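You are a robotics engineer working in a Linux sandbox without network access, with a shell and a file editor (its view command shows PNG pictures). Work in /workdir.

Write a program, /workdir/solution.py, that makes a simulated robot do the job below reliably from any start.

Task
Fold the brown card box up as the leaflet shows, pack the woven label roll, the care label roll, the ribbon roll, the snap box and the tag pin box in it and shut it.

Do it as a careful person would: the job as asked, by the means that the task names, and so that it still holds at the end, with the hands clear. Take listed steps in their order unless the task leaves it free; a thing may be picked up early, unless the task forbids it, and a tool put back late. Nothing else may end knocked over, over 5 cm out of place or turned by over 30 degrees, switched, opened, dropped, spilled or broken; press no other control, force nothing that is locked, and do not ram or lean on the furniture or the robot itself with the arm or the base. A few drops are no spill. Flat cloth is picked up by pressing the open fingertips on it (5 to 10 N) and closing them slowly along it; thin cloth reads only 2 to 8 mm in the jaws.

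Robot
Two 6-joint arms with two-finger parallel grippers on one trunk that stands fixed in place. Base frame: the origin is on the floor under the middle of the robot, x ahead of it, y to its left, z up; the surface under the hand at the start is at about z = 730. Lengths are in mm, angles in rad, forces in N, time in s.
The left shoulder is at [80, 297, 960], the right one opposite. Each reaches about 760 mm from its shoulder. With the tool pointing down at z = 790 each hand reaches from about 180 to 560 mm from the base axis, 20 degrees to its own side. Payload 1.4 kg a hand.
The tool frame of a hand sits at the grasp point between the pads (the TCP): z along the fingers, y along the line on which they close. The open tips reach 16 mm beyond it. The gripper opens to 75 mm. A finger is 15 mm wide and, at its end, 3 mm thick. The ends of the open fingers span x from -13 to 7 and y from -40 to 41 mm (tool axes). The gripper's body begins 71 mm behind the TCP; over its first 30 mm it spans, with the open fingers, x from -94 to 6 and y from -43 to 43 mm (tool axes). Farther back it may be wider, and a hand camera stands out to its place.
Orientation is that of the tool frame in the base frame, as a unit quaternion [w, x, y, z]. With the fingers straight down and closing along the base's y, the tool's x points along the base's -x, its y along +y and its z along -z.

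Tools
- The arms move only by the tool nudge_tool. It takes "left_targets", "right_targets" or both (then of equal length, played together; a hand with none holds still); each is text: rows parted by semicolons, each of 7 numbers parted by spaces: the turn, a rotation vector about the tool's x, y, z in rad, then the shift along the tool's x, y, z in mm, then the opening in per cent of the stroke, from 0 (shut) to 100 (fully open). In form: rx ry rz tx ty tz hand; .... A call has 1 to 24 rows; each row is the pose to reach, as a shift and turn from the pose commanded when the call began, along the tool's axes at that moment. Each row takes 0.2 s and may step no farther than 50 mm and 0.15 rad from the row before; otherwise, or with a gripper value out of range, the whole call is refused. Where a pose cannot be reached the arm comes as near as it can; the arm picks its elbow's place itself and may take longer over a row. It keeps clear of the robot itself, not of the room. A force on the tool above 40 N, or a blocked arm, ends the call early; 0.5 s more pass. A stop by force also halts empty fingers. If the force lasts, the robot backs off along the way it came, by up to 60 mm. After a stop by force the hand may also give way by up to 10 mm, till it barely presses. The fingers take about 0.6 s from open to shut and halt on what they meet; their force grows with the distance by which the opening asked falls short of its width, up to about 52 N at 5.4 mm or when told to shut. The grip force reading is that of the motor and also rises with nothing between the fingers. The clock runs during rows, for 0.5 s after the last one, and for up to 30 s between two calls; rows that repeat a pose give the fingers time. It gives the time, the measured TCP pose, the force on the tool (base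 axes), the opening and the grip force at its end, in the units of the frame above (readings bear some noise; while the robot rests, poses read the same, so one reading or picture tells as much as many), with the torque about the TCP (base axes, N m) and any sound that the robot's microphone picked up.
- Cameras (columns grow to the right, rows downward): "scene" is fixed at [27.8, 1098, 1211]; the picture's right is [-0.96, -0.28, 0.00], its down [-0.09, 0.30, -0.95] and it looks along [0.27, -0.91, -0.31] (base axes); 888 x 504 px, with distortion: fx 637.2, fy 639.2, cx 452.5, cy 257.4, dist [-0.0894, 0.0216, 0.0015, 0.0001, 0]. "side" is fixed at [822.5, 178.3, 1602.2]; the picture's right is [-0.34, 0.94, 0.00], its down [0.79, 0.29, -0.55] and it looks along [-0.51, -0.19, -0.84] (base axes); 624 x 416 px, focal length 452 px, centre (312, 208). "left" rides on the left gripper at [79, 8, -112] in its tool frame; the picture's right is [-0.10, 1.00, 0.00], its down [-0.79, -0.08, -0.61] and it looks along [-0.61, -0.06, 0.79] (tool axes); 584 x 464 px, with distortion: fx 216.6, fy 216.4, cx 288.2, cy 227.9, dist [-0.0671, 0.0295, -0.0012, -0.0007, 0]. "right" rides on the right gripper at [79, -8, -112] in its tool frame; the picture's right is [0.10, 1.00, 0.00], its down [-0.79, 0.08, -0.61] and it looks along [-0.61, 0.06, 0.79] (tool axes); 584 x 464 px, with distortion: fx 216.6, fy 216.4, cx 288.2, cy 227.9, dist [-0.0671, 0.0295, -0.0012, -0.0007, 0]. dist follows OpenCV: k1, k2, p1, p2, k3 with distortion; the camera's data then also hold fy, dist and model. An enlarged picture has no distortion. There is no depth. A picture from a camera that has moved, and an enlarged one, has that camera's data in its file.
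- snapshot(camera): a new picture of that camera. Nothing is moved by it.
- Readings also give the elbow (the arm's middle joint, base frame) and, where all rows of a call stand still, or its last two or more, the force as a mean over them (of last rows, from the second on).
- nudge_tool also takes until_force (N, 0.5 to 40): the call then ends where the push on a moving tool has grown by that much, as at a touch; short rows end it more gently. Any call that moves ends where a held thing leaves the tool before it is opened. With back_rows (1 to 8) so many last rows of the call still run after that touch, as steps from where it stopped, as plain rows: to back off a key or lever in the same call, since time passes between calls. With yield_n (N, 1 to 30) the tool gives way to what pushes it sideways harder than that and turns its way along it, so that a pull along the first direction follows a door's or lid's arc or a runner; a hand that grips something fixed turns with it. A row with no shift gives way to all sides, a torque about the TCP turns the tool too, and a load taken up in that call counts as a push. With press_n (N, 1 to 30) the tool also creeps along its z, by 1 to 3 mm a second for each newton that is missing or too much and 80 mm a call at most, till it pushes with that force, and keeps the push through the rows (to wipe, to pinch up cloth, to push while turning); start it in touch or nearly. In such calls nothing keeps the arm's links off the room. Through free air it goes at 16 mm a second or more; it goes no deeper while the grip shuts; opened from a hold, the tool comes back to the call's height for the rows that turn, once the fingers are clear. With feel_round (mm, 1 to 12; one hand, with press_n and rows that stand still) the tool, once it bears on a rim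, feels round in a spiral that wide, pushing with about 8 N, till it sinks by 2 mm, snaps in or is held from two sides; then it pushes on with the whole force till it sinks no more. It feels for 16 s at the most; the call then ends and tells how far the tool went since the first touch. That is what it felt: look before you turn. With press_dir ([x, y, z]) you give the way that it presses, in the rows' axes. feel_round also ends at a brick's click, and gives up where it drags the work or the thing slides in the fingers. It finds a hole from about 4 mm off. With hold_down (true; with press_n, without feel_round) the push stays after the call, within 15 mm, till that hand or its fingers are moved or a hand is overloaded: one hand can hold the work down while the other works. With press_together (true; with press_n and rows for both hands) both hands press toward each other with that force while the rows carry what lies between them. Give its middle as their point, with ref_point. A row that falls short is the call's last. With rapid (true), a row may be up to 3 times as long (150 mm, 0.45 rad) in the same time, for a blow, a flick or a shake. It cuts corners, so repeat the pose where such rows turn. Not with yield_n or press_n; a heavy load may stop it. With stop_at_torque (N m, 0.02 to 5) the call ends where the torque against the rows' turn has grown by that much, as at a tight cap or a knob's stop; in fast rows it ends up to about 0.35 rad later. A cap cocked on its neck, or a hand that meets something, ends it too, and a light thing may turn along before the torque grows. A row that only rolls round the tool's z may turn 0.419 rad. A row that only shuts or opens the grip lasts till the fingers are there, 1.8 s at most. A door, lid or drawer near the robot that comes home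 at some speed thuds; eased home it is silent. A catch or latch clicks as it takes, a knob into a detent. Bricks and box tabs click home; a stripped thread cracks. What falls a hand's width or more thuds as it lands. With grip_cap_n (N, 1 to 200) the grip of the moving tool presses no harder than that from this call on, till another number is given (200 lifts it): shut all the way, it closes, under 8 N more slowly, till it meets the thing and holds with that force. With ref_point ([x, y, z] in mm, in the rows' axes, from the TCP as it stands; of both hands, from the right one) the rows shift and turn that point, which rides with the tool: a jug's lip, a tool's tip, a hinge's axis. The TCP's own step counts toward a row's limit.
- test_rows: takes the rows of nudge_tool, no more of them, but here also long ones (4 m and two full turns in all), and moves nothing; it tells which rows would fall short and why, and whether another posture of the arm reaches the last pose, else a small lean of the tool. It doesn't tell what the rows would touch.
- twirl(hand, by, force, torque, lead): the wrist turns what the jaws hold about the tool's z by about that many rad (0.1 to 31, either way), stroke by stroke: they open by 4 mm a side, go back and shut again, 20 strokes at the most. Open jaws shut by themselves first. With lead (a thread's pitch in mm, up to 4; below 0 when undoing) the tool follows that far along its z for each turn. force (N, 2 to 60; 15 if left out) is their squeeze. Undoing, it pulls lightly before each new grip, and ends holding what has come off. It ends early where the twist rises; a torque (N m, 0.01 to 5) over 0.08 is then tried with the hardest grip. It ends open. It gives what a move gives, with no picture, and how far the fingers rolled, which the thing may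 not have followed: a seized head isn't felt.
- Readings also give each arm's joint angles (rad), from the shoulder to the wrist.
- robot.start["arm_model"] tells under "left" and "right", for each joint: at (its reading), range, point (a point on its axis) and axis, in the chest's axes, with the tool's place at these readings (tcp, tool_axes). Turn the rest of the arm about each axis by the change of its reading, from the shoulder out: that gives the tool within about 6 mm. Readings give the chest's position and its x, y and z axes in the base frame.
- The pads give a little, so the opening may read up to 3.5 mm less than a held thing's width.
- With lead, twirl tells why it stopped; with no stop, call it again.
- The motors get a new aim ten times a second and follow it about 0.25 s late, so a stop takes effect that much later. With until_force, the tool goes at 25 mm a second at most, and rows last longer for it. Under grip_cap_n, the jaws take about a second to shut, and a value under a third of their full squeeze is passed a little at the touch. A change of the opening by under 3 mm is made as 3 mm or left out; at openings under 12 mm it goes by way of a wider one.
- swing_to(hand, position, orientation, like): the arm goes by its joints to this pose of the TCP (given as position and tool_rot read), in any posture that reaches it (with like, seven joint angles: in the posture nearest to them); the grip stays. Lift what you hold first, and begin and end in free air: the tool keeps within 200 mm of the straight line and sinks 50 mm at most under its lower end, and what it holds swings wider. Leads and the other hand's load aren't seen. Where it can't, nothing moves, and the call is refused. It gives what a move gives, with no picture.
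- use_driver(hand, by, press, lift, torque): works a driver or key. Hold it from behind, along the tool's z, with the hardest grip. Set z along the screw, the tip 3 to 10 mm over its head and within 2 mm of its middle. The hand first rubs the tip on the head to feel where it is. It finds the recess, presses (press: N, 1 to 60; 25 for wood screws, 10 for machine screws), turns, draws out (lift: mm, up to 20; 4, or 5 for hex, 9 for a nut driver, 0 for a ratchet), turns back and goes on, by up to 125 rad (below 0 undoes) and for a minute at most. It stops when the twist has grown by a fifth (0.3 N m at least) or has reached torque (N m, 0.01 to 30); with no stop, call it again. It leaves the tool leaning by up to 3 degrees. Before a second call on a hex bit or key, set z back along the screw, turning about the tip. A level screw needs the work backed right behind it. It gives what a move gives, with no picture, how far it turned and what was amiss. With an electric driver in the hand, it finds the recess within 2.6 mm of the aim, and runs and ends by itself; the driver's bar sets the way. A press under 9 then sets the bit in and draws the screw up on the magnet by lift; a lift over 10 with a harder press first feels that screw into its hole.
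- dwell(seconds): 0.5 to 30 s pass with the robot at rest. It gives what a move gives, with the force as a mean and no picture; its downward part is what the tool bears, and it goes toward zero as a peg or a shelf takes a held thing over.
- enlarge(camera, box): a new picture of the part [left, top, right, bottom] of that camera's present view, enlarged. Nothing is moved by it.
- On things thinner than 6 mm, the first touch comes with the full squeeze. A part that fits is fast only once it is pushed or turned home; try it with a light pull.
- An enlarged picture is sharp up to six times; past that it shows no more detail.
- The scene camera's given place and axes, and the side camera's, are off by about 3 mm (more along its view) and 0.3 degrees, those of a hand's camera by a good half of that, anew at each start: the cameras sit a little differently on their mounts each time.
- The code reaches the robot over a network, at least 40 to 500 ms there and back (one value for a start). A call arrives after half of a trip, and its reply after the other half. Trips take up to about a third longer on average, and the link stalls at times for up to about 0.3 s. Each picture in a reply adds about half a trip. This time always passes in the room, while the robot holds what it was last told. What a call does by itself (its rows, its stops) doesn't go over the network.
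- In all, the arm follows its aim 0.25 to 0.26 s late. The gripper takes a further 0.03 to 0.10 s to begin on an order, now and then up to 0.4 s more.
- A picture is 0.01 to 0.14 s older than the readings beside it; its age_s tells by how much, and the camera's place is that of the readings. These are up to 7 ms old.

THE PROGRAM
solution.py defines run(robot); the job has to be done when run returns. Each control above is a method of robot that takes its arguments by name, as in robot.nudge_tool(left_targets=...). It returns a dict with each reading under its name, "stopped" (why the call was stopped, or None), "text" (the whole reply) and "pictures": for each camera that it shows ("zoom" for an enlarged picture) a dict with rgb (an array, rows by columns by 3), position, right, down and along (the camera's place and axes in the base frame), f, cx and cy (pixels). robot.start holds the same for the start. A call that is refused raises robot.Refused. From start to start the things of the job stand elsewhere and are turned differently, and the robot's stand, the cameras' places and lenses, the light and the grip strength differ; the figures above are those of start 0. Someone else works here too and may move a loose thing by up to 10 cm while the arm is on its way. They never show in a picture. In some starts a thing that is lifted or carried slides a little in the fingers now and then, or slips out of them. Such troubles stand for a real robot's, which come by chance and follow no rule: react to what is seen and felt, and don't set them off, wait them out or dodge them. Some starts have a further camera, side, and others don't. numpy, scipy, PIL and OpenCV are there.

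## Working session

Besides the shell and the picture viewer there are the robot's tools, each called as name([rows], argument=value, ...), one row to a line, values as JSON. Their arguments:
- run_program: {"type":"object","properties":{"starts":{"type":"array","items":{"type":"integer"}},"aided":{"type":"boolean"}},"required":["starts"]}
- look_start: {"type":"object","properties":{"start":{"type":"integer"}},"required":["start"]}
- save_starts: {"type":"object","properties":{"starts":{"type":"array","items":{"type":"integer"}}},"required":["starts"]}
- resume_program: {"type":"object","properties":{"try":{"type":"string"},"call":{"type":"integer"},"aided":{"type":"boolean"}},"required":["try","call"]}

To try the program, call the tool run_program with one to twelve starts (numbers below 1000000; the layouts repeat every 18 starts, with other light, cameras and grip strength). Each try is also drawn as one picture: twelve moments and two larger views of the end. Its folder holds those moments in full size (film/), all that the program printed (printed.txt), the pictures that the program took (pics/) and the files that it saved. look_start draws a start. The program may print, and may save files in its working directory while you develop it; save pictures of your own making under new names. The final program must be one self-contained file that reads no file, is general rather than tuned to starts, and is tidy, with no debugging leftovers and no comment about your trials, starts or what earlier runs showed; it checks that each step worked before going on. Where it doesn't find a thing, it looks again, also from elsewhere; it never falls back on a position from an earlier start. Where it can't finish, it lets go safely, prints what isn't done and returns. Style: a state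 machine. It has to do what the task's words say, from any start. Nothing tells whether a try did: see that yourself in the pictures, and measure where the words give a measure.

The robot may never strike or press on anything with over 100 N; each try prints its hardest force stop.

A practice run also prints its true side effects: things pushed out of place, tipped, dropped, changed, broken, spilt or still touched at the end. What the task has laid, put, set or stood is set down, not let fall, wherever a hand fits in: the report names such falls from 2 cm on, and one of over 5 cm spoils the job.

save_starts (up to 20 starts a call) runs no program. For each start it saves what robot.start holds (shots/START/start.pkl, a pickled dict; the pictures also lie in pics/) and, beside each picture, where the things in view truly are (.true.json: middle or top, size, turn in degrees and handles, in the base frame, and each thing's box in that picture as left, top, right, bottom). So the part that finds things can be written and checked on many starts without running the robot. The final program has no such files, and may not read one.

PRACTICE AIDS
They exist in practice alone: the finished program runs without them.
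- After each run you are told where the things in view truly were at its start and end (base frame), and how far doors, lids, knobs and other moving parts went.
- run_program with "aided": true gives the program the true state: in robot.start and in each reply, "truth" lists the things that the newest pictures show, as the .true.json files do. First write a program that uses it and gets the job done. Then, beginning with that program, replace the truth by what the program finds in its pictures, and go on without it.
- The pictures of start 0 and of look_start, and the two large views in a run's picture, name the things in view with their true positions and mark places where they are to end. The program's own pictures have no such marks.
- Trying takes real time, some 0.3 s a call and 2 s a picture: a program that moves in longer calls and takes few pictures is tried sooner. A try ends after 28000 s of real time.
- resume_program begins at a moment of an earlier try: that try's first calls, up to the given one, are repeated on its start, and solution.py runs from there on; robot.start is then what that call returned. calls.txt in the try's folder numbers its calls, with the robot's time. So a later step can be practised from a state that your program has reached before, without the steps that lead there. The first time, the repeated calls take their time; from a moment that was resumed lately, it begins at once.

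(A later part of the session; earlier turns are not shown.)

```bash
cd /workdir && cat src/5_cell.py
```

```text
"§ Placing the arms"
"# An arm is a set of balls (x, y, z, radius in the tool's frame): two fingers, the gripper with its camera, the wrist and the forearm. GUARDS are the radii that keep one arm's command clear of the other's."
FINGER_BALLS=np.array([(0,0,11,5),(-3,1,0,9),(-8,2,-14,12),(-8,4,-32,14),(-30,4,-28,13),(-8,8,-48,17),(-40,8,-48,18),(-72,8,-52,17)],float)
PALM_BALLS=np.array([(x,y,-70,20) for x in(-78,-55,-32,-8) for y in(-24,0,24)]+[(-44,0,z,30) for z in(-100,-120,-140,-166,-185)]+[(88,0,-122,18)]+[(x,0,-122,8) for x in(0,18,36,54,70)],float)
RADII=np.r_[FINGER_BALLS[:,3],FINGER_BALLS[:,3],PALM_BALLS[:,3],[30]*3,[32]*3,25,[32]*9]
GUARDS=RADII+np.r_[[-10]*16,[-5]*3,[-14]*10,-8,2,2,5,-8,[-3]*5,0,0,6,0,3,1,7,[0]*9]
BULK=~np.isin(np.arange(len(RADII)),np.r_[0:5,8:13])
PARKED={hand:solve_arm(hand,tool([290,-MIRROR[hand]*330,960],-UP,[-1,0,0])) for hand in HANDS}
PRESS=22
Option=namedtuple('Option','value slack hand choice balls commanded')
def arm_balls(hand,q,width):
    T,points,axes=arm_chain(hand,q);elbow,cuff,wrist=points[2:5];inward=MIRROR[hand]*axes[4]
    finger=FINGER_BALLS[:,:3]+[0,width/2,0]
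    return np.vstack([apply(T,np.r_[finger,finger*[1,-1,1],PALM_BALLS[:,:3]]),wrist-np.outer([30,45,65],inward),cuff+np.outer([0,-20,20],axes[3]),(cuff+wrist)/2-40*inward,elbow+np.outer(np.linspace(0,0.9,9),cuff-elbow)])
def trunk_gap(balls): return(np.maximum(balls[...,0]-170,balls[...,2]-875)-RADII).min()
def arm_gap(one,other,radii=RADII):
    n=len(radii);distances=cdist(np.reshape(one,(-1,3)),np.reshape(other,(-1,3)))
    return(distances.reshape(-1,n,len(other),n).min((0,2))-radii[:,None]-radii).min()
def finger_gap(step,points):
    """How far the two wedge-shaped fingers stay from some points."""
    x,y,z=apply(inverse(step.pose),points).T;depth=16-z;y=np.abs(y)-step.width/2
    faces=[-depth,depth-71,x-7,(-x-6-0.85*depth)/1.31,-y,y-np.interp(depth,[0,26,66],[3,6,22])]
    return np.max(faces,0).min(initial=99)
def joint_path(hand,stations,width):
    rows=[]
    for a,b in zip(stations,stations[1:]):
        distance,angle=apart(forward(hand,a),forward(hand,b))
        n=int(max(np.abs(b-a).max()/0.13,distance/42,angle/0.13))+1
        rows+=[Row(q,np.zeros(6),width) for q in np.linspace(a,b,n+1)[1:]]
    return rows
def pressing(pose,force=PRESS): return Step(pose,0,-force*UP)
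class Cell(Rig):
    """The arms with what is known of the work place: the table's bounds, the box and the items."""
    def __init__(self,robot):
        super().__init__(robot)
        self.near_edge=250.0;self.far_bound=800.0;self.right_bound=-560.0;self.left_bound=450.0
        self.items={};self.packed={};self.hold=None;self.variety=0;self.random=np.random.default_rng(0)
    def places(self):
        """Where the items on the table and those in the box are, in the base frame."""
        return{**self.items,**{name:self.belief.box()@local for name,local in self.packed.items()}}
    def is_over_floor(self,place):
        x,y,_=apply(inverse(self.belief.box()),place[:3,3]);return abs(x)<96 and abs(y)<66
    def forget(self,name): self.items.pop(name,None);self.packed.pop(name,None)
    def note(self,name,place):
        self.forget(name)
        if self.is_over_floor(place): self.packed[name]=inverse(self.belief.box())@place
        else: self.items[name]=place
    def obstacles(self,changes=(),skip=()):
        """Points on the standing card and on the items' tops."""
        points=[self.belief.standing(changes,[name for name in skip if name in PANELS])]
        for name,place in self.places().items():
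            if name not in skip:
                rim=item_outline(name);n=1 if ITEMS[name].is_round else 6
                rim=np.linspace(rim,np.roll(rim,-1,0),n,endpoint=False).reshape(-1,3)
                points.append(apply(raised(place,ITEMS[name].height),np.r_[rim,0.6*rim[::2]]))
        return np.vstack(points)
    def room_gap(self,balls):
        """Behind the items the leaflet leans back, and to their left lie other things, the low ones first."""
        x,y,z=np.moveaxis(balls,-1,0);height=z-TABLE
        behind=self.far_bound+0.3*np.clip(height-40,0,150)-x
        left=np.maximum(self.left_bound-y,height-np.interp(y-self.left_bound,[60,150],[36,66]))
        return min((np.min([behind,left,y-self.right_bound],0)-RADII).min(),trunk_gap(balls)-5)
    def rate(self,hand,steps,obstacles=()):
        """The least slack, in about mm, over some steps, and the arm's balls as they are and as commanded."""
        slack=25;balls=[];commanded=[]
        for step in steps:
            q=self.belief.motor_angles(hand,step.pose);margin=joint_margin(q)
            if margin<0.03: return -99,None,None
            arm=arm_balls(hand,q,step.width);balls.append(arm);commanded.append(arm)
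            slack=min(slack,(margin-0.05)*100,(q[2]-0.5)*60,self.room_gap(arm),(arm[:,2]-RADII-TABLE)[BULK].min()-3)
            if step.force is not None:
                give=load_torques(hand,q,step.wrench())/STIFFNESS;commanded[-1]=arm_balls(hand,q+give,step.width)
                lead=np.linalg.norm(commanded[-1][0]-arm[0])
                slack=min(slack,joint_margin(q+give)*100,trunk_gap(commanded[-1]),(MOST_LEAD+20-lead)/2)
            if len(obstacles): slack=min(slack,1.5*(cdist(arm[BULK],obstacles).min(1)-RADII[BULK]).min())
        return slack,np.array(balls),np.array(commanded)
    def options(self,choices,steps_of,cost_of,obstacles,hands=HANDS,alone=0):
        """Each hand's feasible choices, best first. The other hand is away during the first alone steps."""
        options=[]
        for choice in choices:
            steps=steps_of(choice)
            for hand in hands:
                slack,balls,commanded=self.rate(hand,steps,obstacles)
                if slack>-12:
                    value=slack+min(slack-4,0)-cost_of(choice)-self.variety*self.random.random()
                    options.append(Option(value,slack,hand,choice,balls[alone:],commanded[alone:]))
        return sorted(options,key=lambda option:-option.value)
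    def holders(self,spots,obstacles,counter=np.zeros(3),z=HALF_CARD,sides=(-0.25,0,0.25,0.5),cost_of=lambda spot:0):
        """Options for pressing the box down with shut fingers at one of some spots, as (pose, cost)."""
        def steps_of(choice):
            press=pressing(choice[0]);return[press,press.adding(counter),press.up(65)]
        tips=[(apply(self.belief.box(),[*spot,z]),cost_of(spot)) for spot in spots];options=[]
        for hand in HANDS:
            choices=[(leaning(hand,tip,out,MIRROR[hand]*side,roll),cost+8*out+8*abs(side)+abs(roll)) for(tip,cost),out,side,roll in product(tips,(0,0.25,0.5),sides,(-1.3,-0.65,0,0.65,1.3)) if tip[0]>self.near_edge+10]
            gaps=[finger_gap(pressing(pose),obstacles[obstacles[:,2]>TABLE+z+10]) for pose,_ in choices]
            choices=[(pose,cost+1.5*max(0,14-gap)) for(pose,cost),gap in zip(choices,gaps) if gap>4]
            options+=self.options(choices,steps_of,lambda choice:choice[1],obstacles,[hand])
        return sorted(options,key=lambda option:-option.value)
    @staticmethod
    def best(options):
        if not options: raise Trouble('no hand can get there')
        return options[0]
    @staticmethod
    def team(workers,helpers):
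        """The best worker and helper that keep clear of each other."""
        best=(-np.inf,)
        for worker in workers[:24]:
            for helper in helpers:
                value=worker.value+0.5*helper.value
                if value<=best[0]: break
                if helper.hand==worker.hand: continue
                gap=min(arm_gap(worker.balls,helper.balls)+4,arm_gap(worker.commanded,helper.commanded,GUARDS))
                value-=0.5*max(0,32-gap)+3*max(0,22-gap)
                if gap>10 and value>best[0]: best=(value,worker,helper,gap)
        if len(best)==1: raise Trouble('the hands cannot get there together')
        return best[1:]
    def route_gap(self,paths,obstacles):
        """The least clearance on the way when the hands play these paths together."""
        n=max(map(len,paths.values()));balls={};gap=np.inf
        for hand in HANDS:
            path=paths.get(hand,[self.wanted[hand]]);path=path+path[-1:]*(n-len(path))
            balls[hand]=arm=np.array([arm_balls(hand,row.q,row.width) for row in path])
            if hand in paths and n>2:
                way=arm[:-1];gap=min(gap,self.room_gap(way)+7,(way[...,2]-RADII).min()-TABLE-15)
                if len(obstacles): gap=min(gap,(cdist(way.reshape(-1,3),obstacles).min(1).reshape(n-1,-1)-RADII).min())
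        return min(gap,*(arm_gap([a],[b])-15 for a,b in zip(*balls.values())))
    def routes(self,hand,goal):
        start=self.wanted[hand].q;end=PARKED[hand] if goal is None else self.belief.motor_angles(hand,goal.pose)
        if joint_margin(end)<0: raise Trouble(f'the {hand} hand cannot reach {goal.pose[:3,3].round()}')
        ways=[[]]
        for height in(840,900,970):
            lifted=[solve_arm(hand,raised(T,max(0,height-T[2,3]))) for T in(forward(hand,start),forward(hand,end))]
            ways.append([q for q in lifted if joint_margin(q)>0])
        ways+=[[PARKED[hand]],ways[-1][:1]+[PARKED[hand]]+ways[-1][1:]]
        width=self.wanted[hand].width if goal is None else goal.width
        return[joint_path(hand,[start,*way,end],width) for way in ways]
    def travel(self,goals):
        """Take hands through free air to their goal steps; None stands for the parking place."""
        self.realign();obstacles=self.obstacles();routes=[self.routes(hand,goal) for hand,goal in goals.items()];best=(-np.inf,None)
        for paths in sorted(product(*routes),key=lambda paths:max(map(len,paths))):
            for waiting in[None]+list(goals)*(len(goals)>1):
                plan=dict(zip(goals,paths))
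                if waiting: plan[waiting]=[self.wanted[waiting]]*(len(plan[OTHER[waiting]])*2//3)+plan[waiting]
                gap=self.route_gap(plan,obstacles)
                if gap>12: return self.play(plan)
                if gap>best[0]: best=(gap,plan)
        self.play(best[1])
    def creep(self,hand,step,**options):
        """Go to a step in free air and make up for the arm's lag. Returns the shift that this took."""
        self.move(hand,[step],hold=1,**options)
        shift=frame(p=np.clip(0.8*(step.pose[:3,3]-self.pose(hand)[:3,3]),-8,8))
        self.move(hand,[step._replace(pose=shift@step.pose)],hold=1,**options)
        return shift
    def let_go(self,hand,height=65):
        """Take a pressing hand's load off, and lift it."""
        pose=self.aim(hand);self.move(hand,[Step(pose,None,-2*UP),Step(raised(pose,8)),Step(raised(pose,height))])
    def braced(self,hand,steps,hold_down,share=0.7,speed=80,hold=0,**options):
        """Move one hand while the other one holds the box down and meets a share of its level push."""
        path=self.line(hand,steps,speed);q=self.belief.motor_angles(OTHER[hand],hold_down.pose)
        brace=[Row(q,hold_down.adding(-share*row.wrench[:3]*[1,1,0]).wrench(),0) for row in path]
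        self.play({hand:path,OTHER[hand]:brace},hold,**options)
    def follow(self,hand,stages,tolerance,most,tries=3,speed=40):
        """Go through stages of steps, correcting the push by the hand's lag. Returns the correction."""
        extra=np.zeros(3)
        def corrected(step):
            force=step.force+extra;level=force[:2]*min(1,most/max(np.hypot(*force[:2]),1e-6))
            return step._replace(force=np.r_[level,np.clip(force[2],-24,10)])
        for stage in stages:
            goal=stage[-1];is_last=stage is stages[-1]
            for attempt in range(tries if is_last else 2):
                self.move(hand,[corrected(step) for step in(stage[-1:] if attempt else stage)],speed)
                lag=goal.point-self.reached(hand,goal);give=compliance(hand,self.joints(hand),goal.point)
                extra=corrected(goal).force-goal.force+0.8*np.linalg.solve(give,np.clip(lag,-18,18))
                if np.linalg.norm(lag)<(tolerance if is_last else 9): break
        return extra
    def withdraw(self):
        """Take all loads off, let go of any card, and draw both hands back and up from where they are."""
        for hand in HANDS:
            self.wanted[hand]=self.wanted[hand]._replace(q=np.clip(self.joints(hand),JOINT_LOW+0.01,JOINT_HIGH-0.01))
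        with suppress(Trouble): self.move_both({hand:[Step(self.aim(hand))] for hand in HANDS},hold=1)
        for hand in sorted(HANDS,key=lambda hand:-self.pose(hand)[2,3]):
            here=Step(self.aim(hand));keeps=self.hold and self.hold.hand==hand
            if here.pose[2,3]>TABLE+(80 if keeps else 200): continue
            if not keeps and self.opening(hand)>self.wanted[hand].width+1.5: here=here._replace(width=min(OPEN,self.opening(hand)+16))
            for way in([here.back(30),here.back(30).up(60)],[here.up(70)],[here.back(60)])[int(bool(keeps)):]:
                with suppress(Trouble): self.move(hand,[here]*3+way,60);break
        self.realign()
    def settle_on(self,pictures,turn=0.6,least=0.55):
        """Fit the box in fresh pictures, searching the whole table if it is not where it was."""
        belief=self.belief;belief.loosen('box',[3,3,0.02]);belief.expect('lift',0,belief.part('lift',belief.prior))
        for name in('back','lid'): belief.loosen(name,1.5*(belief.angle('back')>10))
        if belief.fit(pictures,least=0.7)>=0.7: return True
        before=belief.mean.copy(),belief.cov.copy()
        for guess in(belief.locate(pictures,turn)[0],belief.part('box')):
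            belief.expect('box',guess,[12,12,0.07])
            if belief.fit(pictures,(26,18,12,8,5,4,3),least)>=least: return True
        belief.mean,belief.cov=before
        return False
    def look(self,*hands):
        """Check the box's pose with hovering hands' cameras just before they go down."""
        before=self.belief.box();self.play({hand:[self.wanted[hand]] for hand in hands})
        if not self.settle_on([self.snapshot(hand) for hand in hands]): raise Trouble('the box does not look as expected')
        distance,angle=apart(before,self.belief.box())
        if distance>14 or angle>0.08: raise Moved('the box has moved')
    def approach(self,hand,first,hold_down=None,height=60):
        """Hover over a first step and over the spot to hold down, and look. Returns that spot, corrected."""
        before=self.belief.box();helper=None if hold_down is None else hold_down.up(65)
        self.travel({hand:first.up(height),OTHER[hand]:helper});self.look(hand)
        return hold_down and hold_down._replace(pose=self.belief.box()@inverse(before)@hold_down.pose)
    def descend(self,hand,steps,hold_down,counter=np.zeros(3)):
        """The worker goes to its steps while the helper comes down and presses."""
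        down=[hold_down.up(3),hold_down.slack(),hold_down.adding(counter)]
        self.move_both({hand:steps,OTHER[hand]:down},75,hold=1)
    def viewpoint(self,hand,tip,lean):
        """A pose to look from, with the fingers leaning ahead (a tangent) by lean or as much as they must."""
        for ahead in np.arange(lean,1.3,0.1):
            pose=tool(tip,[ahead,0,-1],[-1,0,0]);q=self.belief.motor_angles(hand,pose)
            if joint_margin(q)>0.06 and q[2]>0.5: break
        return Step(pose,0)
    def watch(self,middle,height=300):
        """Pictures by both hands from above a point."""
        height=max(height,self.obstacles()[:,2].max(initial=0)-TABLE+165);goals={}
        for hand in HANDS:
            x,y=np.clip(middle[0],330,450),np.clip(middle[1],-150,150)-MIRROR[hand]*125
            goals[hand]=self.viewpoint(hand,[x+38,y,TABLE+height-134],-0.1)
        return self.pictures_from(goals)
    def pictures_from(self,goals):
        self.travel(goals);hands=[hand for hand in goals if goals[hand]];self.play({hand:[self.wanted[hand]] for hand in hands})
        return[self.snapshot(hand) for hand in hands]
    def calibrate(self):
        """View the flat blank in several postures, which tells how the joints' readings are off."""
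        belief=self.belief;x,y,_=belief.part('box');fitted=Counter()
        def learn(pictures):
            belief.loosen('box',[1,1,0.005]);fitted.update(picture.camera for picture in pictures if belief.align(picture))
        learn(self.watch([x,y]))
        for hand in HANDS:
            m=MIRROR[hand];middle=np.array([np.clip(x,340,420),-m*np.clip(-m*y,0,220),TABLE])
            for shift,out,side,roll in(((0,-60*m,120),0,0,0.7*m),((60,-20*m,85),0.4,0.3*m,0),((0,10*m,80),0.2,-0.3*m,-0.8*m)):
                step=Step(leaning(hand,middle+shift,out,side,-roll),0)
                if self.rate(hand,[step])[0]>0: learn(self.pictures_from({hand:step,OTHER[hand]:None}))
        return all(fitted[hand]>=2 for hand in HANDS)
    def observe(self,*creases):
        """Look at the box from above and measure some creases."""
        belief=self.belief;spot=np.mean([belief.crease(name)[:3,3] for name in creases]+[belief.box()[:3,3]],0)
        if creases:
            frames=panel_frames(belief.angles())
            spot[0]=min(apply(belief.box()@frames[name],outline_of(name))[:,0].min() for name in creases)+45
        for height in(300,350):
            pictures=self.watch(spot,height)
            if self.measure(pictures,creases): return pictures
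        raise Trouble('the box was not recognised')
    def measure(self,pictures,creases):
        belief=self.belief;creases=[name for name in CREASES if name in creases]
        mean,cov=belief.mean.copy(),belief.cov.copy()
        for _ in range(2*bool(creases)):
            self.settle_on(pictures,least=0.35);belief.scan(pictures,creases)
            found=belief.mean;belief.mean,belief.cov=mean.copy(),cov.copy()
            for block in('box',*creases): belief.expect(block,belief.part(block,found),[5,5,0.03] if block=='box' else 1.5)
            if belief.fit(pictures,(13,8,5,4,3),0.85)>=0.85: return True
        return self.settle_on(pictures)
```

```bash
cd /workdir && cat src/6_folding.py | head -c 29000
```

```text
"§ Folding"
"# A grip says where along a crease a hand works, how it leans along the crease (a tangent), which of its two possible rolls it has, and how far it tilts to get under a panel's edge."
Grip=namedtuple('Grip','station lean roll tilt',defaults=[0])
"# For a panel that is prised off the table: its depth, the moment that folds it (N mm), and the places along its crease to work at."
Leaf=namedtuple('Leaf','depth moment stations')
LEAVES={'right side':Leaf(45.2,250,(-25,0,25)),'left side':Leaf(45.2,250,(-25,0,25)),'right wing':Leaf(36.5,195,(0,13,26)),'left wing':Leaf(36.5,195,(0,-13,-26)),'flap':Leaf(36.7,230,(-55,-25,0,25,55))}
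LEANS=(-0.3,-0.15,0,0.15,0.3)
def grips(stations,leans=LEANS,tilts=(0,)): return[Grip(*values) for values in product(stations,leans,(1,-1),tilts)]
def grip_cost(grip): return 80*grip.lean**2+abs(grip.station)/15
def finger(crease,grip,x,z,force=None,width=0,tilt=0,outer=False):
    """The step that puts one fingertip's inner edge at (x, z) in a crease's frame, pushing with force (x, z).

    The finger is the one nearer to the parent panel's middle, or else the outer one.
    """
    along=unit([tilt,grip.lean,-1]);closing=unit(np.array([1,0,0])-along*along[0])
    edge=np.array([x,grip.station,z+6*abs(grip.lean)]);centre=edge+closing*width/2*(-1 if outer else 1)
    pose=crease@axes_frame(grip.roll*closing,along,centre-16*along)
    force=None if force is None else crease[:3,:3]@[force[0],0,force[1]]
    return Step(pose,width,force,apply(crease,[x,grip.station,z]))
def astride(crease,grip,angle,depth,width,offset=0):
    """The step with the jaws astride a panel that stands at an angle, the TCP at depth from its crease."""
    c,s=cos_sin(angle);normal=np.array([-s,0,c])
    centre=depth*np.array([c,0,s])+[0,grip.station,0]+offset*normal
    return Step(crease@axes_frame(grip.roll*normal,-unit([c,grip.lean,s]),centre),width)
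LAG=np.array([7,7,0.05])
def slide_box(cell,goal):
    """Slide and turn the box towards a pose, with one fingertip pressed on each of its ends."""
    belief=cell.belief;flat=belief.angle('front')<4
    fronts=product((-55,0,55),(-140,) if flat else(-20,15));backs=product((-45,0,45),(165,200))
    ends=[(list(fronts),9 if flat else 6),(list(backs),9 if flat else 12)]
    def way(choice,start,end,n):
        spot,hand,out,side,force=choice;poses=np.linspace(start,end,n)
        return[pressing(leaning(hand,apply(box_frame(pose),[*spot,HALF_CARD]),out,MIRROR[hand]*side),force) for pose in poses]
    def key_steps(choice):
        steps=way(choice,start,end,2);return steps+[steps[0].up(60)]
    start=belief.part('box');change=np.r_[goal[:2]-start[:2],wrap(goal[2]-start[2])];obstacles=belief.standing()
    change+=np.clip(change/3,-LAG,LAG)
    for part in(1,0.6,0.3):
        end=start+part*change;options=[[],[]]
        for found,(spots,force) in zip(options,ends):
            spots=[spot for spot in spots if min(apply(box_frame(pose),[*spot,0])[0] for pose in(start,end))>cell.near_edge+10]
            for hand in HANDS:
                choices=[c for c in product(spots,[hand],(0,0.25,0.5),(0,0.25),[force]) if cell.rate(hand,key_steps(c)[::2],obstacles)[0]>3]
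                found+=cell.options(choices,key_steps,lambda c:abs(c[0][0])/10+(10*c[2]+5*c[3])-abs(c[0][1])/10,(),[hand])
            found.sort(key=lambda option:-option.value)
        if all(found and found[0].slack>5 for found in options): break
    choices={option.hand:option.choice for option in cell.team(*options)[:2]}
    cell.travel({hand:key_steps(choice)[-1] for hand,choice in choices.items()});cell.look(*HANDS)
    start=belief.part('box');n=int(max(np.hypot(*(end-start)[:2])/14,abs(end-start)[2]/0.06))+3
    ways={hand:way(choice,start,end,n) for hand,choice in choices.items()};drag={}
    cell.move_both({hand:[steps[0].up(10),steps[0].slack(),steps[0]] for hand,steps in ways.items()},hold=1)
    for hand,steps in ways.items():
        run=tip_of(steps[-1].pose)-tip_of(steps[0].pose);drag[hand]=0.42*choices[hand][-1]*run/max(np.linalg.norm(run),25)
    cell.move_both({hand:[step.adding(drag[hand]) for step in steps[1:]] for hand,steps in ways.items()},150,hold=1)
    for _ in range(3):
        lags={hand:(tip_of(ways[hand][-1].pose)-tip_of(cell.pose(hand)))[:2] for hand in HANDS}
        if max(map(np.linalg.norm,lags.values()))<9: break
        for hand in HANDS:
            give=compliance(hand,cell.joints(hand),tip_of(cell.pose(hand)))[:2,:2]
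            drag[hand][:2]+=0.8*np.linalg.solve(give,lags[hand])
            drag[hand]*=min(1,0.7*choices[hand][-1]/np.linalg.norm(drag[hand]))
        cell.move_both({hand:[ways[hand][-1].adding(drag[hand])] for hand in HANDS},hold=1)
    release={}
    for hand in HANDS:
        pose=raised(cell.pose(hand),ways[hand][-1].pose[2,3]-cell.pose(hand)[2,3]);press=pressing(pose,choices[hand][-1])
        cell.wanted[hand]=cell.wanted[hand]._replace(q=belief.motor_angles(hand,pose))
        release[hand]=[press,press,press.slack(),press.up(10),press.up(65)]
    cell.move_both(release);belief.expect('box',end-np.clip((end-start)/4,-LAG,LAG),LAG)
def tow_box(cell,goal):
    """Take the locked front wall by its faces, and draw the box to a pose."""
    belief=cell.belief;wall=inverse(belief.box())@belief.crease('front');start=belief.part('box')
    def at(grip,pose,width): return astride(box_frame(pose)@wall,grip,90,41,width,3)
    def key_steps(grip): return[step for pose in(start,goal) for step in(at(grip,pose,34),at(grip,pose,34).up(50))]
    goal=np.r_[goal[:2],start[2]+wrap(goal[2]-start[2])];choices=grips((-30,0,30),(-0.5,-0.25,0,0.25,0.5))
    plan=cell.best(cell.options(choices,key_steps,lambda grip:30*grip.lean**2+abs(grip.station)/10,np.zeros((0,3))))
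    hand,grip=plan.hand,plan.choice
    cell.approach(hand,at(grip,start,34),height=50);start=belief.part('box')
    cell.move(hand,[at(grip,start,34)],hold=1);cell.move(hand,[at(grip,start,0)],hold=5,grip_cap_n=20)
    if cell.opening(hand)<3: raise Trouble('the front wall was missed')
    cell.move(hand,[at(grip,pose,0) for pose in np.linspace(start,goal,4)[1:]],70,0.3)
    end=at(grip,goal,34);end=end._replace(pose=cell.creep(hand,end._replace(width=0))@end.pose)
    cell.move(hand,[end]*4+[end.up(60)]);belief.expect('box',goal,LAG)
def prise(cell,name):
    """Break a flat panel's crease: one finger stands on its parent, the other lifts the panel's edge."""
    belief=cell.belief;crease=belief.crease(name);depth,_,stations=LEAVES[name]
    inset=min(25,66-depth);pinch=13 if name in SIDES else 15 if name in WINGS else 18;pivot=11
    def stand(grip,tilt,width,jaws,press=0,share=0,z=HALF_CARD):
        step=finger(crease,grip,-inset,z,(-min(4,pinch/4) if press and not jaws else 0,-press),width,np.tan(np.radians(tilt)))
        point=apply(crease,[share*width-inset,grip.station+6*np.sign(grip.lean),0])
        return step._replace(width=jaws,point=point)
    def key_steps(grip): return[stand(grip,-2,OPEN,OPEN,PRESS,0.2),stand(grip,12,62,62,PRESS),stand(grip,-2,OPEN,OPEN,z=55)]
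    choices=grips(stations+(-48,48)*(name in SIDES),(-0.25,-0.15,-0.07,0,0.07,0.15,0.25))
    plan=cell.best(cell.options(choices,key_steps,lambda grip:abs(grip.station)/15+90*abs(grip.lean),cell.obstacles()))
    hand,grip=plan.hand,plan.choice;level=-2.6-cell.variety*cell.random.uniform(0,0.15)
    cell.approach(hand,stand(grip,level,OPEN,OPEN),height=55);crease=belief.crease(name)
    crease=cell.creep(hand,stand(grip,level,OPEN,OPEN,z=10))@crease
    cell.move(hand,[stand(grip,level,OPEN,OPEN),stand(grip,level,OPEN,OPEN,6,0.4)],40,hold=1)
    crease=belief.crease(name);cell.move(hand,[stand(grip,level,OPEN,OPEN,PRESS,0.4)],40,hold=1)
    held=False
    for again in(True,False):
        cell.move(hand,[stand(grip,level,inset+depth,0,PRESS,0.45)],40,hold=4,grip_cap_n=9)
        cell.move(hand,[stand(grip,level,inset+depth,0,PRESS,0.2)],40,hold=1,grip_cap_n=pinch)
        caught=cell.opening(hand);inset=float(np.clip(caught-depth,15,38))
        rock=[stand(grip,tilt,caught-tilt/4,0,PRESS) for tilt in np.linspace(level,pivot,5)[1:]]
        cell.move(hand,rock,60,0.4,hold=2);holds=cell.opening(hand)>max(depth+3,caught-10);held|=holds
        opened=rock[-1]._replace(width=OPEN)
        if not(again and holds and inset<OPEN-depth-7): break
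        cell.move(hand,[opened,stand(grip,pivot,OPEN,OPEN,PRESS),stand(grip,level,OPEN,OPEN,PRESS,0.4)],40,0.2,hold=1)
    away=[opened,opened._replace(force=opened.force/2),stand(grip,pivot,OPEN,OPEN,5),stand(grip,pivot,OPEN,OPEN,z=10),stand(grip,0,OPEN,OPEN,z=60)]
    cell.move(hand,away,90,0.4);belief.expect(name,7*held,5)
    return held
def bend(cell,name,final):
    """Push a prised panel over to an angle, or flat on its parent, while the other hand holds the box."""
    belief=cell.belief;crease=belief.crease(name);depth,moment,stations=LEAVES[name]
    bite=7.5 if name in SIDES else 10;reach=depth-bite;first=max(0,belief.angle(name));width=OPEN if first<40 else 50;flatten=final>150
    def at(grip,x,z,force=None):
        return finger(crease,grip,x,z,force,width,-np.interp(x/depth,[0.4,0.9],[0.12,grip.tilt]),outer=True)
    def heave(grip,angle):
        """While the panel is low, it is friction on its edge that takes it up."""
        c,s=cos_sin(angle);push=np.interp(angle,[15,35],[1.6,1.2]);lift=(min(1,(angle-first+2)/14)-push*s)/c
        return at(grip,depth*c,low+depth*(s-cos_sin(first)[1]),moment/depth*np.array([-push,lift]))
    def arc(grip,angle):
        m=moment*(1 if first<25 else np.clip((angle-first+15)/(0.67*first+25),0.1,1));c,s=cos_sin(angle)
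        if angle<90:
            push=m*np.interp(angle,[10,50,78,90],[1.45/depth,1/depth,0.8/depth,0.8/reach])
            return at(grip,depth*c+HALF_CARD*s,min(depth*s-min(bite,9),reach),(-push,0.3*m/depth*c))
        push=m/reach*np.interp(angle,[90,120,150],[0.82,0.7,0.3])
        return at(grip,reach*c+HALF_CARD*s,reach*s-HALF_CARD*c,(-push,m/reach*c))
    def angle_at(point):
        x,_,z=apply(inverse(crease),point)
        return np.degrees(np.arccos(min(1,(x-1.2)/depth)) if x>1.2 else np.arctan2(max(z,1),x)+HALF_CARD/reach)
    def flat(grip,angle=165,force=24,slant=14):
        c,s=cos_sin(slant);return arc(grip,angle).slack().adding(force*(1 if name in SIDES else 0.8)*crease[:3,:3]@[-s,0,-c])
    def key_steps(grip):
        return[heave(grip,first) if first<25 else at(grip,outside,low,(-7,0)),arc(grip,100),at(grip,10,85),flat(grip) if flatten else arc(grip,final+25)]
    c,s=cos_sin(first);outside,low=max(0,depth*c)+9,-HALF_CARD if first<25 else min(depth*s-bite-2,reach-1)
    moving=[NAMES[i] for i in CARRIED[name]];obstacles=cell.obstacles(skip=moving)
    choices=grips(stations,tilts=(0.12,0.2) if first<25 else(0.12,))
    workers=cell.options(choices,key_steps,lambda grip:grip_cost(grip)-25*grip.tilt,obstacles)
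    if name=='flap': spots={(x,y):(170-y)/2 for x in(-55,-30,0,30,55) for y in(130,150,170)}
    else:
        sideways={-50:0,50:0,**({-85:12,85:12} if name in SIDES else{})}
        spots={tuple(apply(inverse(belief.box())@crease,[-x,y,0])[:2]):cost for x in(95,130,165) for y,cost in sideways.items()}
    helpers=cell.holders(spots,obstacles,moment/depth*crease[:3,0],cost_of=spots.get)
    worker,helper,_=cell.team(workers,helpers);hand,grip=worker.hand,worker.choice
    hold_down=cell.approach(hand,at(grip,outside,low),pressing(helper.choice[0]));crease=belief.crease(name)
    cell.descend(hand,[at(grip,outside,low+8*(first<25))],hold_down)
    if first<25:
        touch=at(grip,outside,low,(0,-5));cell.move(hand,[touch.slack(),touch._replace(force=touch.force/2),touch],20,hold=1)
        crease=raised(crease,np.clip(cell.reached(hand,touch)[2]-touch.point[2]+0.5,-6,6))
        shove=[at(grip,outside-9,low,(-part*moment/depth,-2.5)) for part in(0.5,1,1.6,1.6)]
        cell.braced(hand,shove+[heave(grip,angle) for angle in np.arange(first,36,2.5)],hold_down,speed=30)
    target=min(final,122 if name in SIDES else 145);angle=swing(cell,hand,hold_down,crease,lambda angle:arc(grip,angle),angle_at,max(first,35),target)
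    away=[at(grip,0,depth+8 if angle>110 else reach),at(grip,30,depth+5),at(grip,30,85)]
    if flatten and angle>target-15:
        presses=[flat(grip,133,8,40)]*(name in SIDES)+[flat(grip,143,12,27),flat(grip,150,23,21),flat(grip,165,24,13)]
        cell.braced(hand,presses,hold_down,speed=12,hold=5);angle=168
        away=[at(grip,-reach,6),at(grip,-0.6*reach,reach)]+away
    cell.braced(hand,away,hold_down);cell.let_go(OTHER[hand])
    belief.expect(name,max(first,sprung_back(angle)),6)
def sprung_back(angle): return 0.6*(angle-10)
def swing(cell,hand,hold_down,crease,arc,angle_at,angle,final):
    """Swing a panel along an arc, pushing the harder the more it lags. Returns the angle that it reached."""
    extra=np.zeros(2);goal=angle
    def directions(angle):
        c,s=cos_sin(max(angle,75));return crease[:3,:3]@np.array([[-s,c],[0,0],[c,s]])
    for _ in range(int((final-angle)/20)+7):
        previous,goal=goal,min(final,max(angle+20,goal-5))
        way=np.linspace(max(min(previous,goal),angle),goal,4)[1:]
        cell.braced(hand,[arc(a).adding(directions(a)@extra) for a in way],hold_down,speed=60)
        step=arc(goal);point=cell.reached(hand,step);angle=angle_at(point)
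        if angle>final-7: break
        axes=directions((angle+goal)/2);give=axes.T@compliance(hand,cell.joints(hand),point)@axes
        change=np.linalg.solve(give,axes.T@(step.point-point))*[1,0.5*(angle>35)]
        extra=np.clip(extra+change,[-6,-2.5],[6,2.5])
    return angle
"# Points on the shut fingers, from the middle of their tips."
SHUT_FINGERS=np.array([(6-t*(12+0.85*d),y*(1.5+0.14*d),-d) for d in range(0,57,8) for t in(0,0.25,0.5,0.75,1) for y in(1,-1)])
def fold_ear(cell,name,final):
    """Sweep an ear of a standing side inwards with shut fingers, lifting it over the floor's edge."""
    belief=cell.belief;crease=belief.crease(name);depth=58 if 'front' in name else 52;reach=depth-11
    sx,sy=(1 if 'right' in name else -1),(-1 if 'front' in name else 1)
    upright=belief.crease(name,{PANELS[name].parent:90});first=belief.angle(name)
    def contact(choice,angle,crease):
        """Rotation and tip of the hand, the ear's normal, how the push would tip the side, and its lever."""
        R=rot_z(choice[1]*np.radians(angle)*sx*sy)@choice[0];c,s=cos_sin(angle)
        outward,normal=crease[:3,:3]@[c,0,s],crease[:3,:3]@[-s,0,c];up=np.sign(crease[2,1])*crease[:3,1]
        points=SHUT_FINGERS@R.T;lever,lead,height=reach+points@outward,points@normal,11+points@up
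        touching=(lever<depth+2)&(height<46-np.maximum(0,lever-depth+20)/2)
        front=lead[touching].max();touching&=lead>front-0.7
        tip=crease[:3,3]+reach*outward-12*up-normal*(front+HALF_CARD);tip[2]=max(tip[2],TABLE+11)
        return R,tip,normal,c*(height/np.maximum(lever,5))[touching].max(),lever[touching].min()
    def at(choice,angle,force=0,gap=0):
        R,tip,normal=contact(choice,angle,crease)[:3];lift=np.interp(angle,[45,100,115,150],[0,1,1,0])*UP
        tip=tip-gap*normal+14*lift
        return Step(frame(R,tip-16*R[:,2]),0,force*(normal+0.8*lift),tip)
    def key_steps(choice):
        start=at(choice,first,gap=9).slack();return[start,at(choice,70).slack(),at(choice,115).slack(),at(choice,final,2.5),start.up(60)]
    obstacles=cell.obstacles(skip=[name]);workers=[]
    for hand in HANDS:
        choices=[]
        for out,side,roll,follow in product((-0.15,0,0.2,0.4,0.6,0.8),(-0.4,-0.2,0,0.2,0.4),0.45*np.arange(-4,5),(0,0.4,0.8)):
            choice=(leaning(hand,apply(crease,[25,0,25]),out,side,roll)[:3,:3],follow)
            tipping=max(contact(choice,angle,upright)[3] for angle in(10,30,50))
            lever=tipping<0.8 and min(contact(choice,angle,crease)[4] for angle in(80,110,final))
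            if lever>20: choices.append((*choice,4*abs(out)+6*abs(side)+35*tipping+0.3*(reach-lever)))
        workers+=cell.options(choices,key_steps,lambda choice:choice[2],obstacles,[hand])
    spots=[(-40*sx,-35*sy),(0,-35*sy),(-40*sx,0)]
    if sy<0 or belief.angle('front')<5: spots+=[(x*sx,150 if sy<0 else -95) for x in(0,-50)]
    worker,helper,_=cell.team(sorted(workers,key=lambda option:-option.value),cell.holders(spots,cell.obstacles()))
    hand,choice=worker.hand,worker.choice
    hold_down=cell.approach(hand,at(choice,first,gap=9),pressing(helper.choice[0]));crease=belief.crease(name)
    cell.descend(hand,[at(choice,first,gap=9)],hold_down)
    stages=[[at(choice,angle,2) for angle in angles] for angles in(np.linspace(first,100,14),np.linspace(110,final,4))]
    cell.follow(hand,stages,tolerance=7,most=5,tries=2,speed=50);cell.stay(hand,2)
    cell.move(hand,[at(choice,115,1),at(choice,85),at(choice,55),at(choice,55).up(60)]);cell.let_go(OTHER[hand])
    belief.expect(name,sprung_back(final+5),6);belief.loosen(PANELS[name].parent,4)
def set_panel(cell,name,to,leave):
    """Take a standing panel by its faces, tilt it to one angle and leave it at another."""
    belief=cell.belief;crease=belief.crease(name);first=np.clip(belief.angle(name),75,100);depth=LEAVES[name].depth-19
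    def key_steps(grip):
        start=astride(crease,grip,first,depth,34);return[start,astride(crease,grip,to,depth,3),start.up(55)]
    choices=grips(LEAVES[name].stations,(-0.5,-0.25,0,0.25,0.5))
    plan=cell.best(cell.options(choices,key_steps,lambda grip:30*grip.lean**2+abs(grip.station)/10,cell.obstacles(skip=[name])))
    hand,grip=plan.hand,plan.choice
    cell.approach(hand,astride(crease,grip,first,depth,34),height=55);crease=belief.crease(name)
    def at(angle,width,down=0): return astride(crease,grip,angle,depth,width).adding(-down*UP)
    cell.move(hand,[at(first,34)],hold=1)
    cell.move(hand,[at(first,0)]*4+[at(to,0,2)]*3,150,grip_cap_n=20)
    cell.move(hand,[at(leave,0,1)]*2+[at(leave,30)]*3+[at(leave,30).up(60)],100)
    belief.expect(name,leave-2,3);belief.loosen('box',[6,6,0.03])
def plan_front(cell,key_steps,rows,counter):
    crease=cell.belief.crease('front');obstacles=cell.obstacles(skip=FRONT_WALL)
    workers=cell.options(grips((-15,0,15)),key_steps,lambda grip:abs(grip.station)/5+120*abs(grip.lean),obstacles)
    worker,helper,_=cell.team(workers,cell.holders(product((-35,0,35),rows),obstacles,counter*crease[:3,0]))
    return worker.hand,worker.choice,pressing(helper.choice[0])
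def lift_front(cell,fully):
    """Push on the edge of the flat front wall: a little way to break its creases, or fully upright."""
    belief=cell.belief;crease=belief.crease('front');span,lift,shove=95.5,4.1,10.5
    def at(grip,x,z,force=None): return finger(crease,grip,x,z,force,60,-0.12,outer=True)
    def chord(grip,angle,push):
        c,s=cos_sin(angle);return at(grip,(span-1)*c,(span-1)*s-HALF_CARD,(-push,(lift*min(1,angle/17)-push*s)/c))
    def arc(grip,angle):
        c,s=cos_sin(angle);return at(grip,(span-1)*c+2*s,0.9*(span-1)*s-4,(-lift*(1.7-0.6*s),0.3*lift*c))
    def key_steps(grip): return[at(grip,span,0,(-7,0)),arc(grip,90) if fully else chord(grip,25,shove),at(grip,span+8,60)]
    hand,grip,hold_down=plan_front(cell,key_steps,(30,45),4)
    hold_down=cell.approach(hand,at(grip,span+9,0),hold_down);crease=belief.crease('front')
    cell.descend(hand,[at(grip,span+9,8),at(grip,span+9,0,(0,-2))],hold_down)
    cell.braced(hand,[at(grip,span,0,(-5,-2))],hold_down,0.8,30,hold=1)
    if fully:
        cell.move(hand,[arc(grip,angle) for angle in range(6,61,3)],60)
        cell.follow(hand,[[arc(grip,angle) for angle in angles] for angles in((68,76,84),(88,92))],5,14);cell.stay(hand,5)
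        cell.move(hand,[arc(grip,75),at(grip,55,72),at(grip,85,70),at(grip,85,125)],100)
    else:
        way=[chord(grip,angle,shove) for angle in[*np.linspace(2,25,13)]+[25]*5]
        cell.move(hand,[at(grip,span,0,(-shove,-1))]*3+way+[chord(grip,25,8)],60)
        cell.move(hand,[chord(grip,17,6),chord(grip,8,3),at(grip,span+12,8),at(grip,span+14,60)])
    cell.let_go(OTHER[hand])
    for name in FRONT_WALL: belief.expect(name,48 if fully and name=='front' else 1,5 if fully else 2)
    for name in SIDES+EARS[:2]: belief.loosen(name,3*fully)
def front_point(angles,depth,offset=0):
    """A point (x, z) at some depth on the inner wall, and that wall's normal."""
    c,s=cos_sin(np.cumsum(angles));normal=np.array([-s[2],c[2]])
    return np.array([45,6.7,depth])@np.c_[c,s]-offset*normal,normal
LOCKED=dict(zip(FRONT_WALL+SIDES+EARS[:2],(89.4,88,91,90,90,89.6,89.6)))
def roll_front(cell):
    """Raise the front wall, roll the inner wall down behind it with one finger, and pinch the two together.

    Leaning the pinch inwards then drives the inner finger down, and with it the tabs into their slots.
    """
    belief=cell.belief;crease=belief.crease('front');front,top,inner=(belief.angle(name) for name in FRONT_WALL)
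    def at(grip,z,force=None,width=52,tilt=0,x=2.5):
        """The outer finger is at x, the inner one at height z."""
        return finger(crease,grip,x-width/np.hypot(1,tilt),z,force,width,-tilt)
    def pinch(grip,z,width,down=0,lean=0.08): return at(grip,z,(0,-down),max(width,9),-lean)._replace(width=width)
    def on_inner(grip,angles,force):
        (x,z),normal=front_point(angles,33,2);return finger(crease,grip,x,z,force*normal,52,-0.55)
    def way_up(grip):
        if front>80: return[at(grip,26,None,40,x=12)]
        if top+inner>50: return[at(grip,58,(push,0),tilt=0.55,x=x) for x,push in((85,0),(32,0),(2.5,-4))]
        start=np.array([front,0.8*(top+inner),0.2*(top+inner)]);upright=np.r_[91,start[1:]+[10,6]]
        way=[*np.linspace(start,upright,6),*np.linspace(upright,(91,62,12),4)[1:]]
        return[on_inner(grip,start-[14,0,0],0)]+[on_inner(grip,angles,min(4.5,1.5+i/2)) for i,angles in enumerate(way)]
    def near_top(grip,z,down,width=26): return at(grip,z,(-3,-down),width,0.55)
    def key_steps(grip):
        way=way_up(grip);return[way[0],way[-1],near_top(grip,45,23),pinch(grip,16,12,15,0.3),way[0].up(45)]
    hand,grip,hold_down=plan_front(cell,key_steps,(20,38),3)
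    hold_down=cell.approach(hand,way_up(grip)[0],hold_down,45);crease=belief.crease('front')
    cell.descend(hand,way_up(grip)[:1],hold_down,3*crease[:3,0])
    if front<=80:
        "# A press close to the wall top bends the first of its creases. That set later draws the tabs down."
        cell.clicks=0;cell.follow(hand,[way_up(grip)[1:]],5,7,2,60);cell.move(hand,[near_top(grip,54,7,38)],40,grip_cap_n=55)
        for down in(11,15,19,23):
            step=near_top(grip,45,down);cell.move(hand,[step],40,hold=4)
            if cell.reached(hand,step)[2]<step.point[2]-3: break
        cell.stay(hand,10)
    cell.move(OTHER[hand],[pressing(hold_down.pose,12)]);down=3*(front<=80)
    for width in(26,21,16,11,3):
        step=pinch(grip,np.interp(width,[17,38],[14,25]),width,down)
        cell.move(hand,[step],30,hold=2,grip_cap_n=55);down=np.clip(down+0.2*(cell.reached(hand,step)-step.point)[2],0,9)
    z=np.clip(tip_of(cell.pose(hand))[2]-crease[2,3],8,25)
    for lean in(0.2,0.3,0.38):
        cell.move(hand,[pinch(grip,z,3,15,lean)],hold=2)
        if cell.clicks>1: break
    opened=pinch(grip,z,9,0,lean)._replace(width=30);cell.move(hand,[pinch(grip,z,3,4,lean)],hold=1)
    cell.move(hand,[opened]*3+[at(grip,z+5,None,26,x=10),at(grip,80,None,26,x=10)]);cell.let_go(OTHER[hand])
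    for name,angle in LOCKED.items():
        if cell.clicks or name in FRONT_WALL: belief.expect(name,angle,4)
def seat_front(cell):
    """Press on the rolled front wall with the fingertips across it, so that its tabs are fully home."""
    for name,angle in LOCKED.items(): cell.belief.expect(name,angle,0.7)
    def seat(choice):
        crease=cell.belief.crease('front');station,lean,roll=choice
        return pressing(tool(apply(crease,[-4,station,47]),lean*crease[:3,1]-UP,roll*crease[:3,0]),25)
    def key_steps(choice): return[seat(choice),seat(choice).up(45)]
    choices=product((-25,0,25),(-0.2,0,0.2),(1,-1))
    plan=cell.best(cell.options(choices,key_steps,lambda c:abs(c[0])/10+20*abs(c[1]),cell.obstacles(skip=FRONT_WALL)))
    hand=plan.hand;cell.approach(hand,seat(plan.choice),height=45);press=seat(plan.choice)
    press=press._replace(pose=cell.creep(hand,press.up(7))@press.pose)
    cell.move(hand,[press._replace(force=press.force*part) for part in(0,0.25,0.5,0.75,1)],hold=8);cell.let_go(hand)
def lift_back(cell):
    """Lift the lid by a wing, so that the back wall's crease takes a set."""
    belief=cell.belief;highest=54
    def at(choice,angle,width=0):
        name,tilt,roll=choice;lid=min(0.55*angle,4);axes=belief.crease('back')[:3,:3]
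        centre=apply(belief.crease(name,{'back':angle,'lid':lid}),[0,0,24])
        c,s=cos_sin(tilt+0.36*(angle+lid));pose=axes_frame(roll*axes[:,1],axes@[s,0,-c],centre)
        c,s=cos_sin(angle+lid-15)
        return Step(pose,width,4.2*min(1,angle/12)*axes@[-s,0,c],centre)
    def key_steps(choice): return[at(choice,0,30),at(choice,highest,30),at(choice,0,30).up(50)]
    workers=[]
    for name in WINGS:
        later=belief.standing({'back':highest,'lid':8},[name])
        found=cell.options(product([name],(-15,0,10),(1,-1)),key_steps,lambda choice:abs(choice[1])/5,cell.obstacles(skip=[name]))
        workers+=[option for option in found if cell.rate(option.hand,key_steps(option.choice)[1:2],later)[0]>0]
    helpers=cell.holders(product((-55,-30,0,30,55),(-25,5)),cell.obstacles())
    worker,helper,_=cell.team(sorted(workers,key=lambda option:-option.value),helpers);hand,choice=worker.hand,worker.choice
    hold_down=cell.approach(hand,at(choice,0,34),pressing(helper.choice[0]),55)
    cell.descend(hand,[at(choice,0,34)],hold_down);cell.move(hand,[at(choice,0)],hold=3,grip_cap_n=18)
    cell.move(hand,[at(choice,angle) for angle in np.linspace(4,highest,15)],hold=2)
    rest=at(choice,sprung_back(highest),34).slack()
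    cell.move(hand,[at(choice,0.75*highest),rest._replace(width=0),rest,rest,rest,rest.back(45)]);cell.let_go(OTHER[hand])
    belief.expect('back',27,6);belief.expect('lid',0,3);belief.expect(choice[0],90,3)
def press_lid(cell):
    """Press a lid home whose flap and wings are inside."""
    belief=cell.belief;height=apply(belief.crease('flap'),[-20,0,-HALF_CARD])[2]-TABLE-HALF_CARD
    plan=cell.best(cell.holders(product((-20,0,20),(-40,)),cell.obstacles(),z=height));hand=plan.hand
    over=pressing(plan.choice[0]);cell.approach(hand,over,height=50);home=pressing(raised(over.pose,46.6-height),18)
    cell.move(hand,[over.up(3),home.slack(),home],40,hold=4);cell.let_go(hand)
    for name,angle in(('back',88),('lid',92),('flap',87)): belief.expect(name,angle,2)
def lid_point(back,lid,depth,offset=HALF_CARD):
    """A point (x, z) at some depth on the lid's outside in the back crease's frame, and the lid's normal."""
    c,s=cos_sin(back+lid);normal=np.array([-s,c])
    return 45.1*np.array(cos_sin(back))+depth*np.array([c,s])-offset*normal,normal
TUCKED=117
class Lid:
    """The steps with which one hand pushes the lid over and the other one tucks in its flap."""
    def __init__(self,cell):
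        self.cell=cell;self.back,self.lid,self.flap=(cell.belief.angle(name) for name in('back','lid','flap'))
        self.bowed=self.lid+0.7*(15+0.67*self.lid)*(self.lid<25);self.is_down=self.back+self.lid>145
    def push(self,grip,back,lid,moment,gap=0,more=(0,0)):
        """On the lid's outside; past upright the jaws open, so that the rear finger backs the back wall."""
        crease=self.cell.belief.crease('back')
        if back+lid<75:
            (x,z),normal=lid_point(back,lid,123);force=moment/123*unit(normal*[1,0.5])*(1+0.8*normal[1])
            return finger(crease,grip,x+gap-1,z-27,force,0,-0.35)
        over=np.clip((back+lid-100)/27,0,1);depth=100-30*over;(x,z),normal=lid_point(back,lid,depth)
        force=moment/depth*(normal-[0,0.45*abs(normal[0])*over])*[1-0.4*over,1]+more
        return finger(crease,grip,x+gap+3,z,force,OPEN*over,-0.35-0.23*over)
    def rise(self,grip):
        angles=np.linspace(self.back,90,int((90-self.back)/4)+2);shares=np.minimum(1,(angles-self.back+6)/(0.67*self.back+15))
        return[self.push(grip,back,self.lid+share*(self.bowed-self.lid),300*share) for back,share in zip(angles,shares)]
    def tuck(self,grip,lid,flap,gap=0):
        c,s=cos_sin(90+lid+flap);normal=np.array([-s,c])
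        x,z=lid_point(90,lid,123,0)[0]+24*np.array([c,s])-(HALF_CARD+gap)*normal
        force=7*np.clip((flap-self.flap+8)/(0.67*self.flap+18),0,1)*(gap==0)
        return finger(self.cell.belief.crease('back'),grip,x-3,max(z,49),force*normal,0,0.45)
    def hold_down(self,grip,force=20):
        """On top of the front wall, leaning away from the lid."""
        return finger(self.cell.belief.crease('back'),grip,-129.5,46.5,(0,-force),0,0.55)
    def take_up(self,shutting):
        """Plan both hands, hover, look and come down. Returns the pushing hand and both grips."""
        cell=self.cell;counter=5*cell.belief.crease('back')[:3,0]
        def pushes(grip):
            steps=[self.push(grip,self.back,self.li
```

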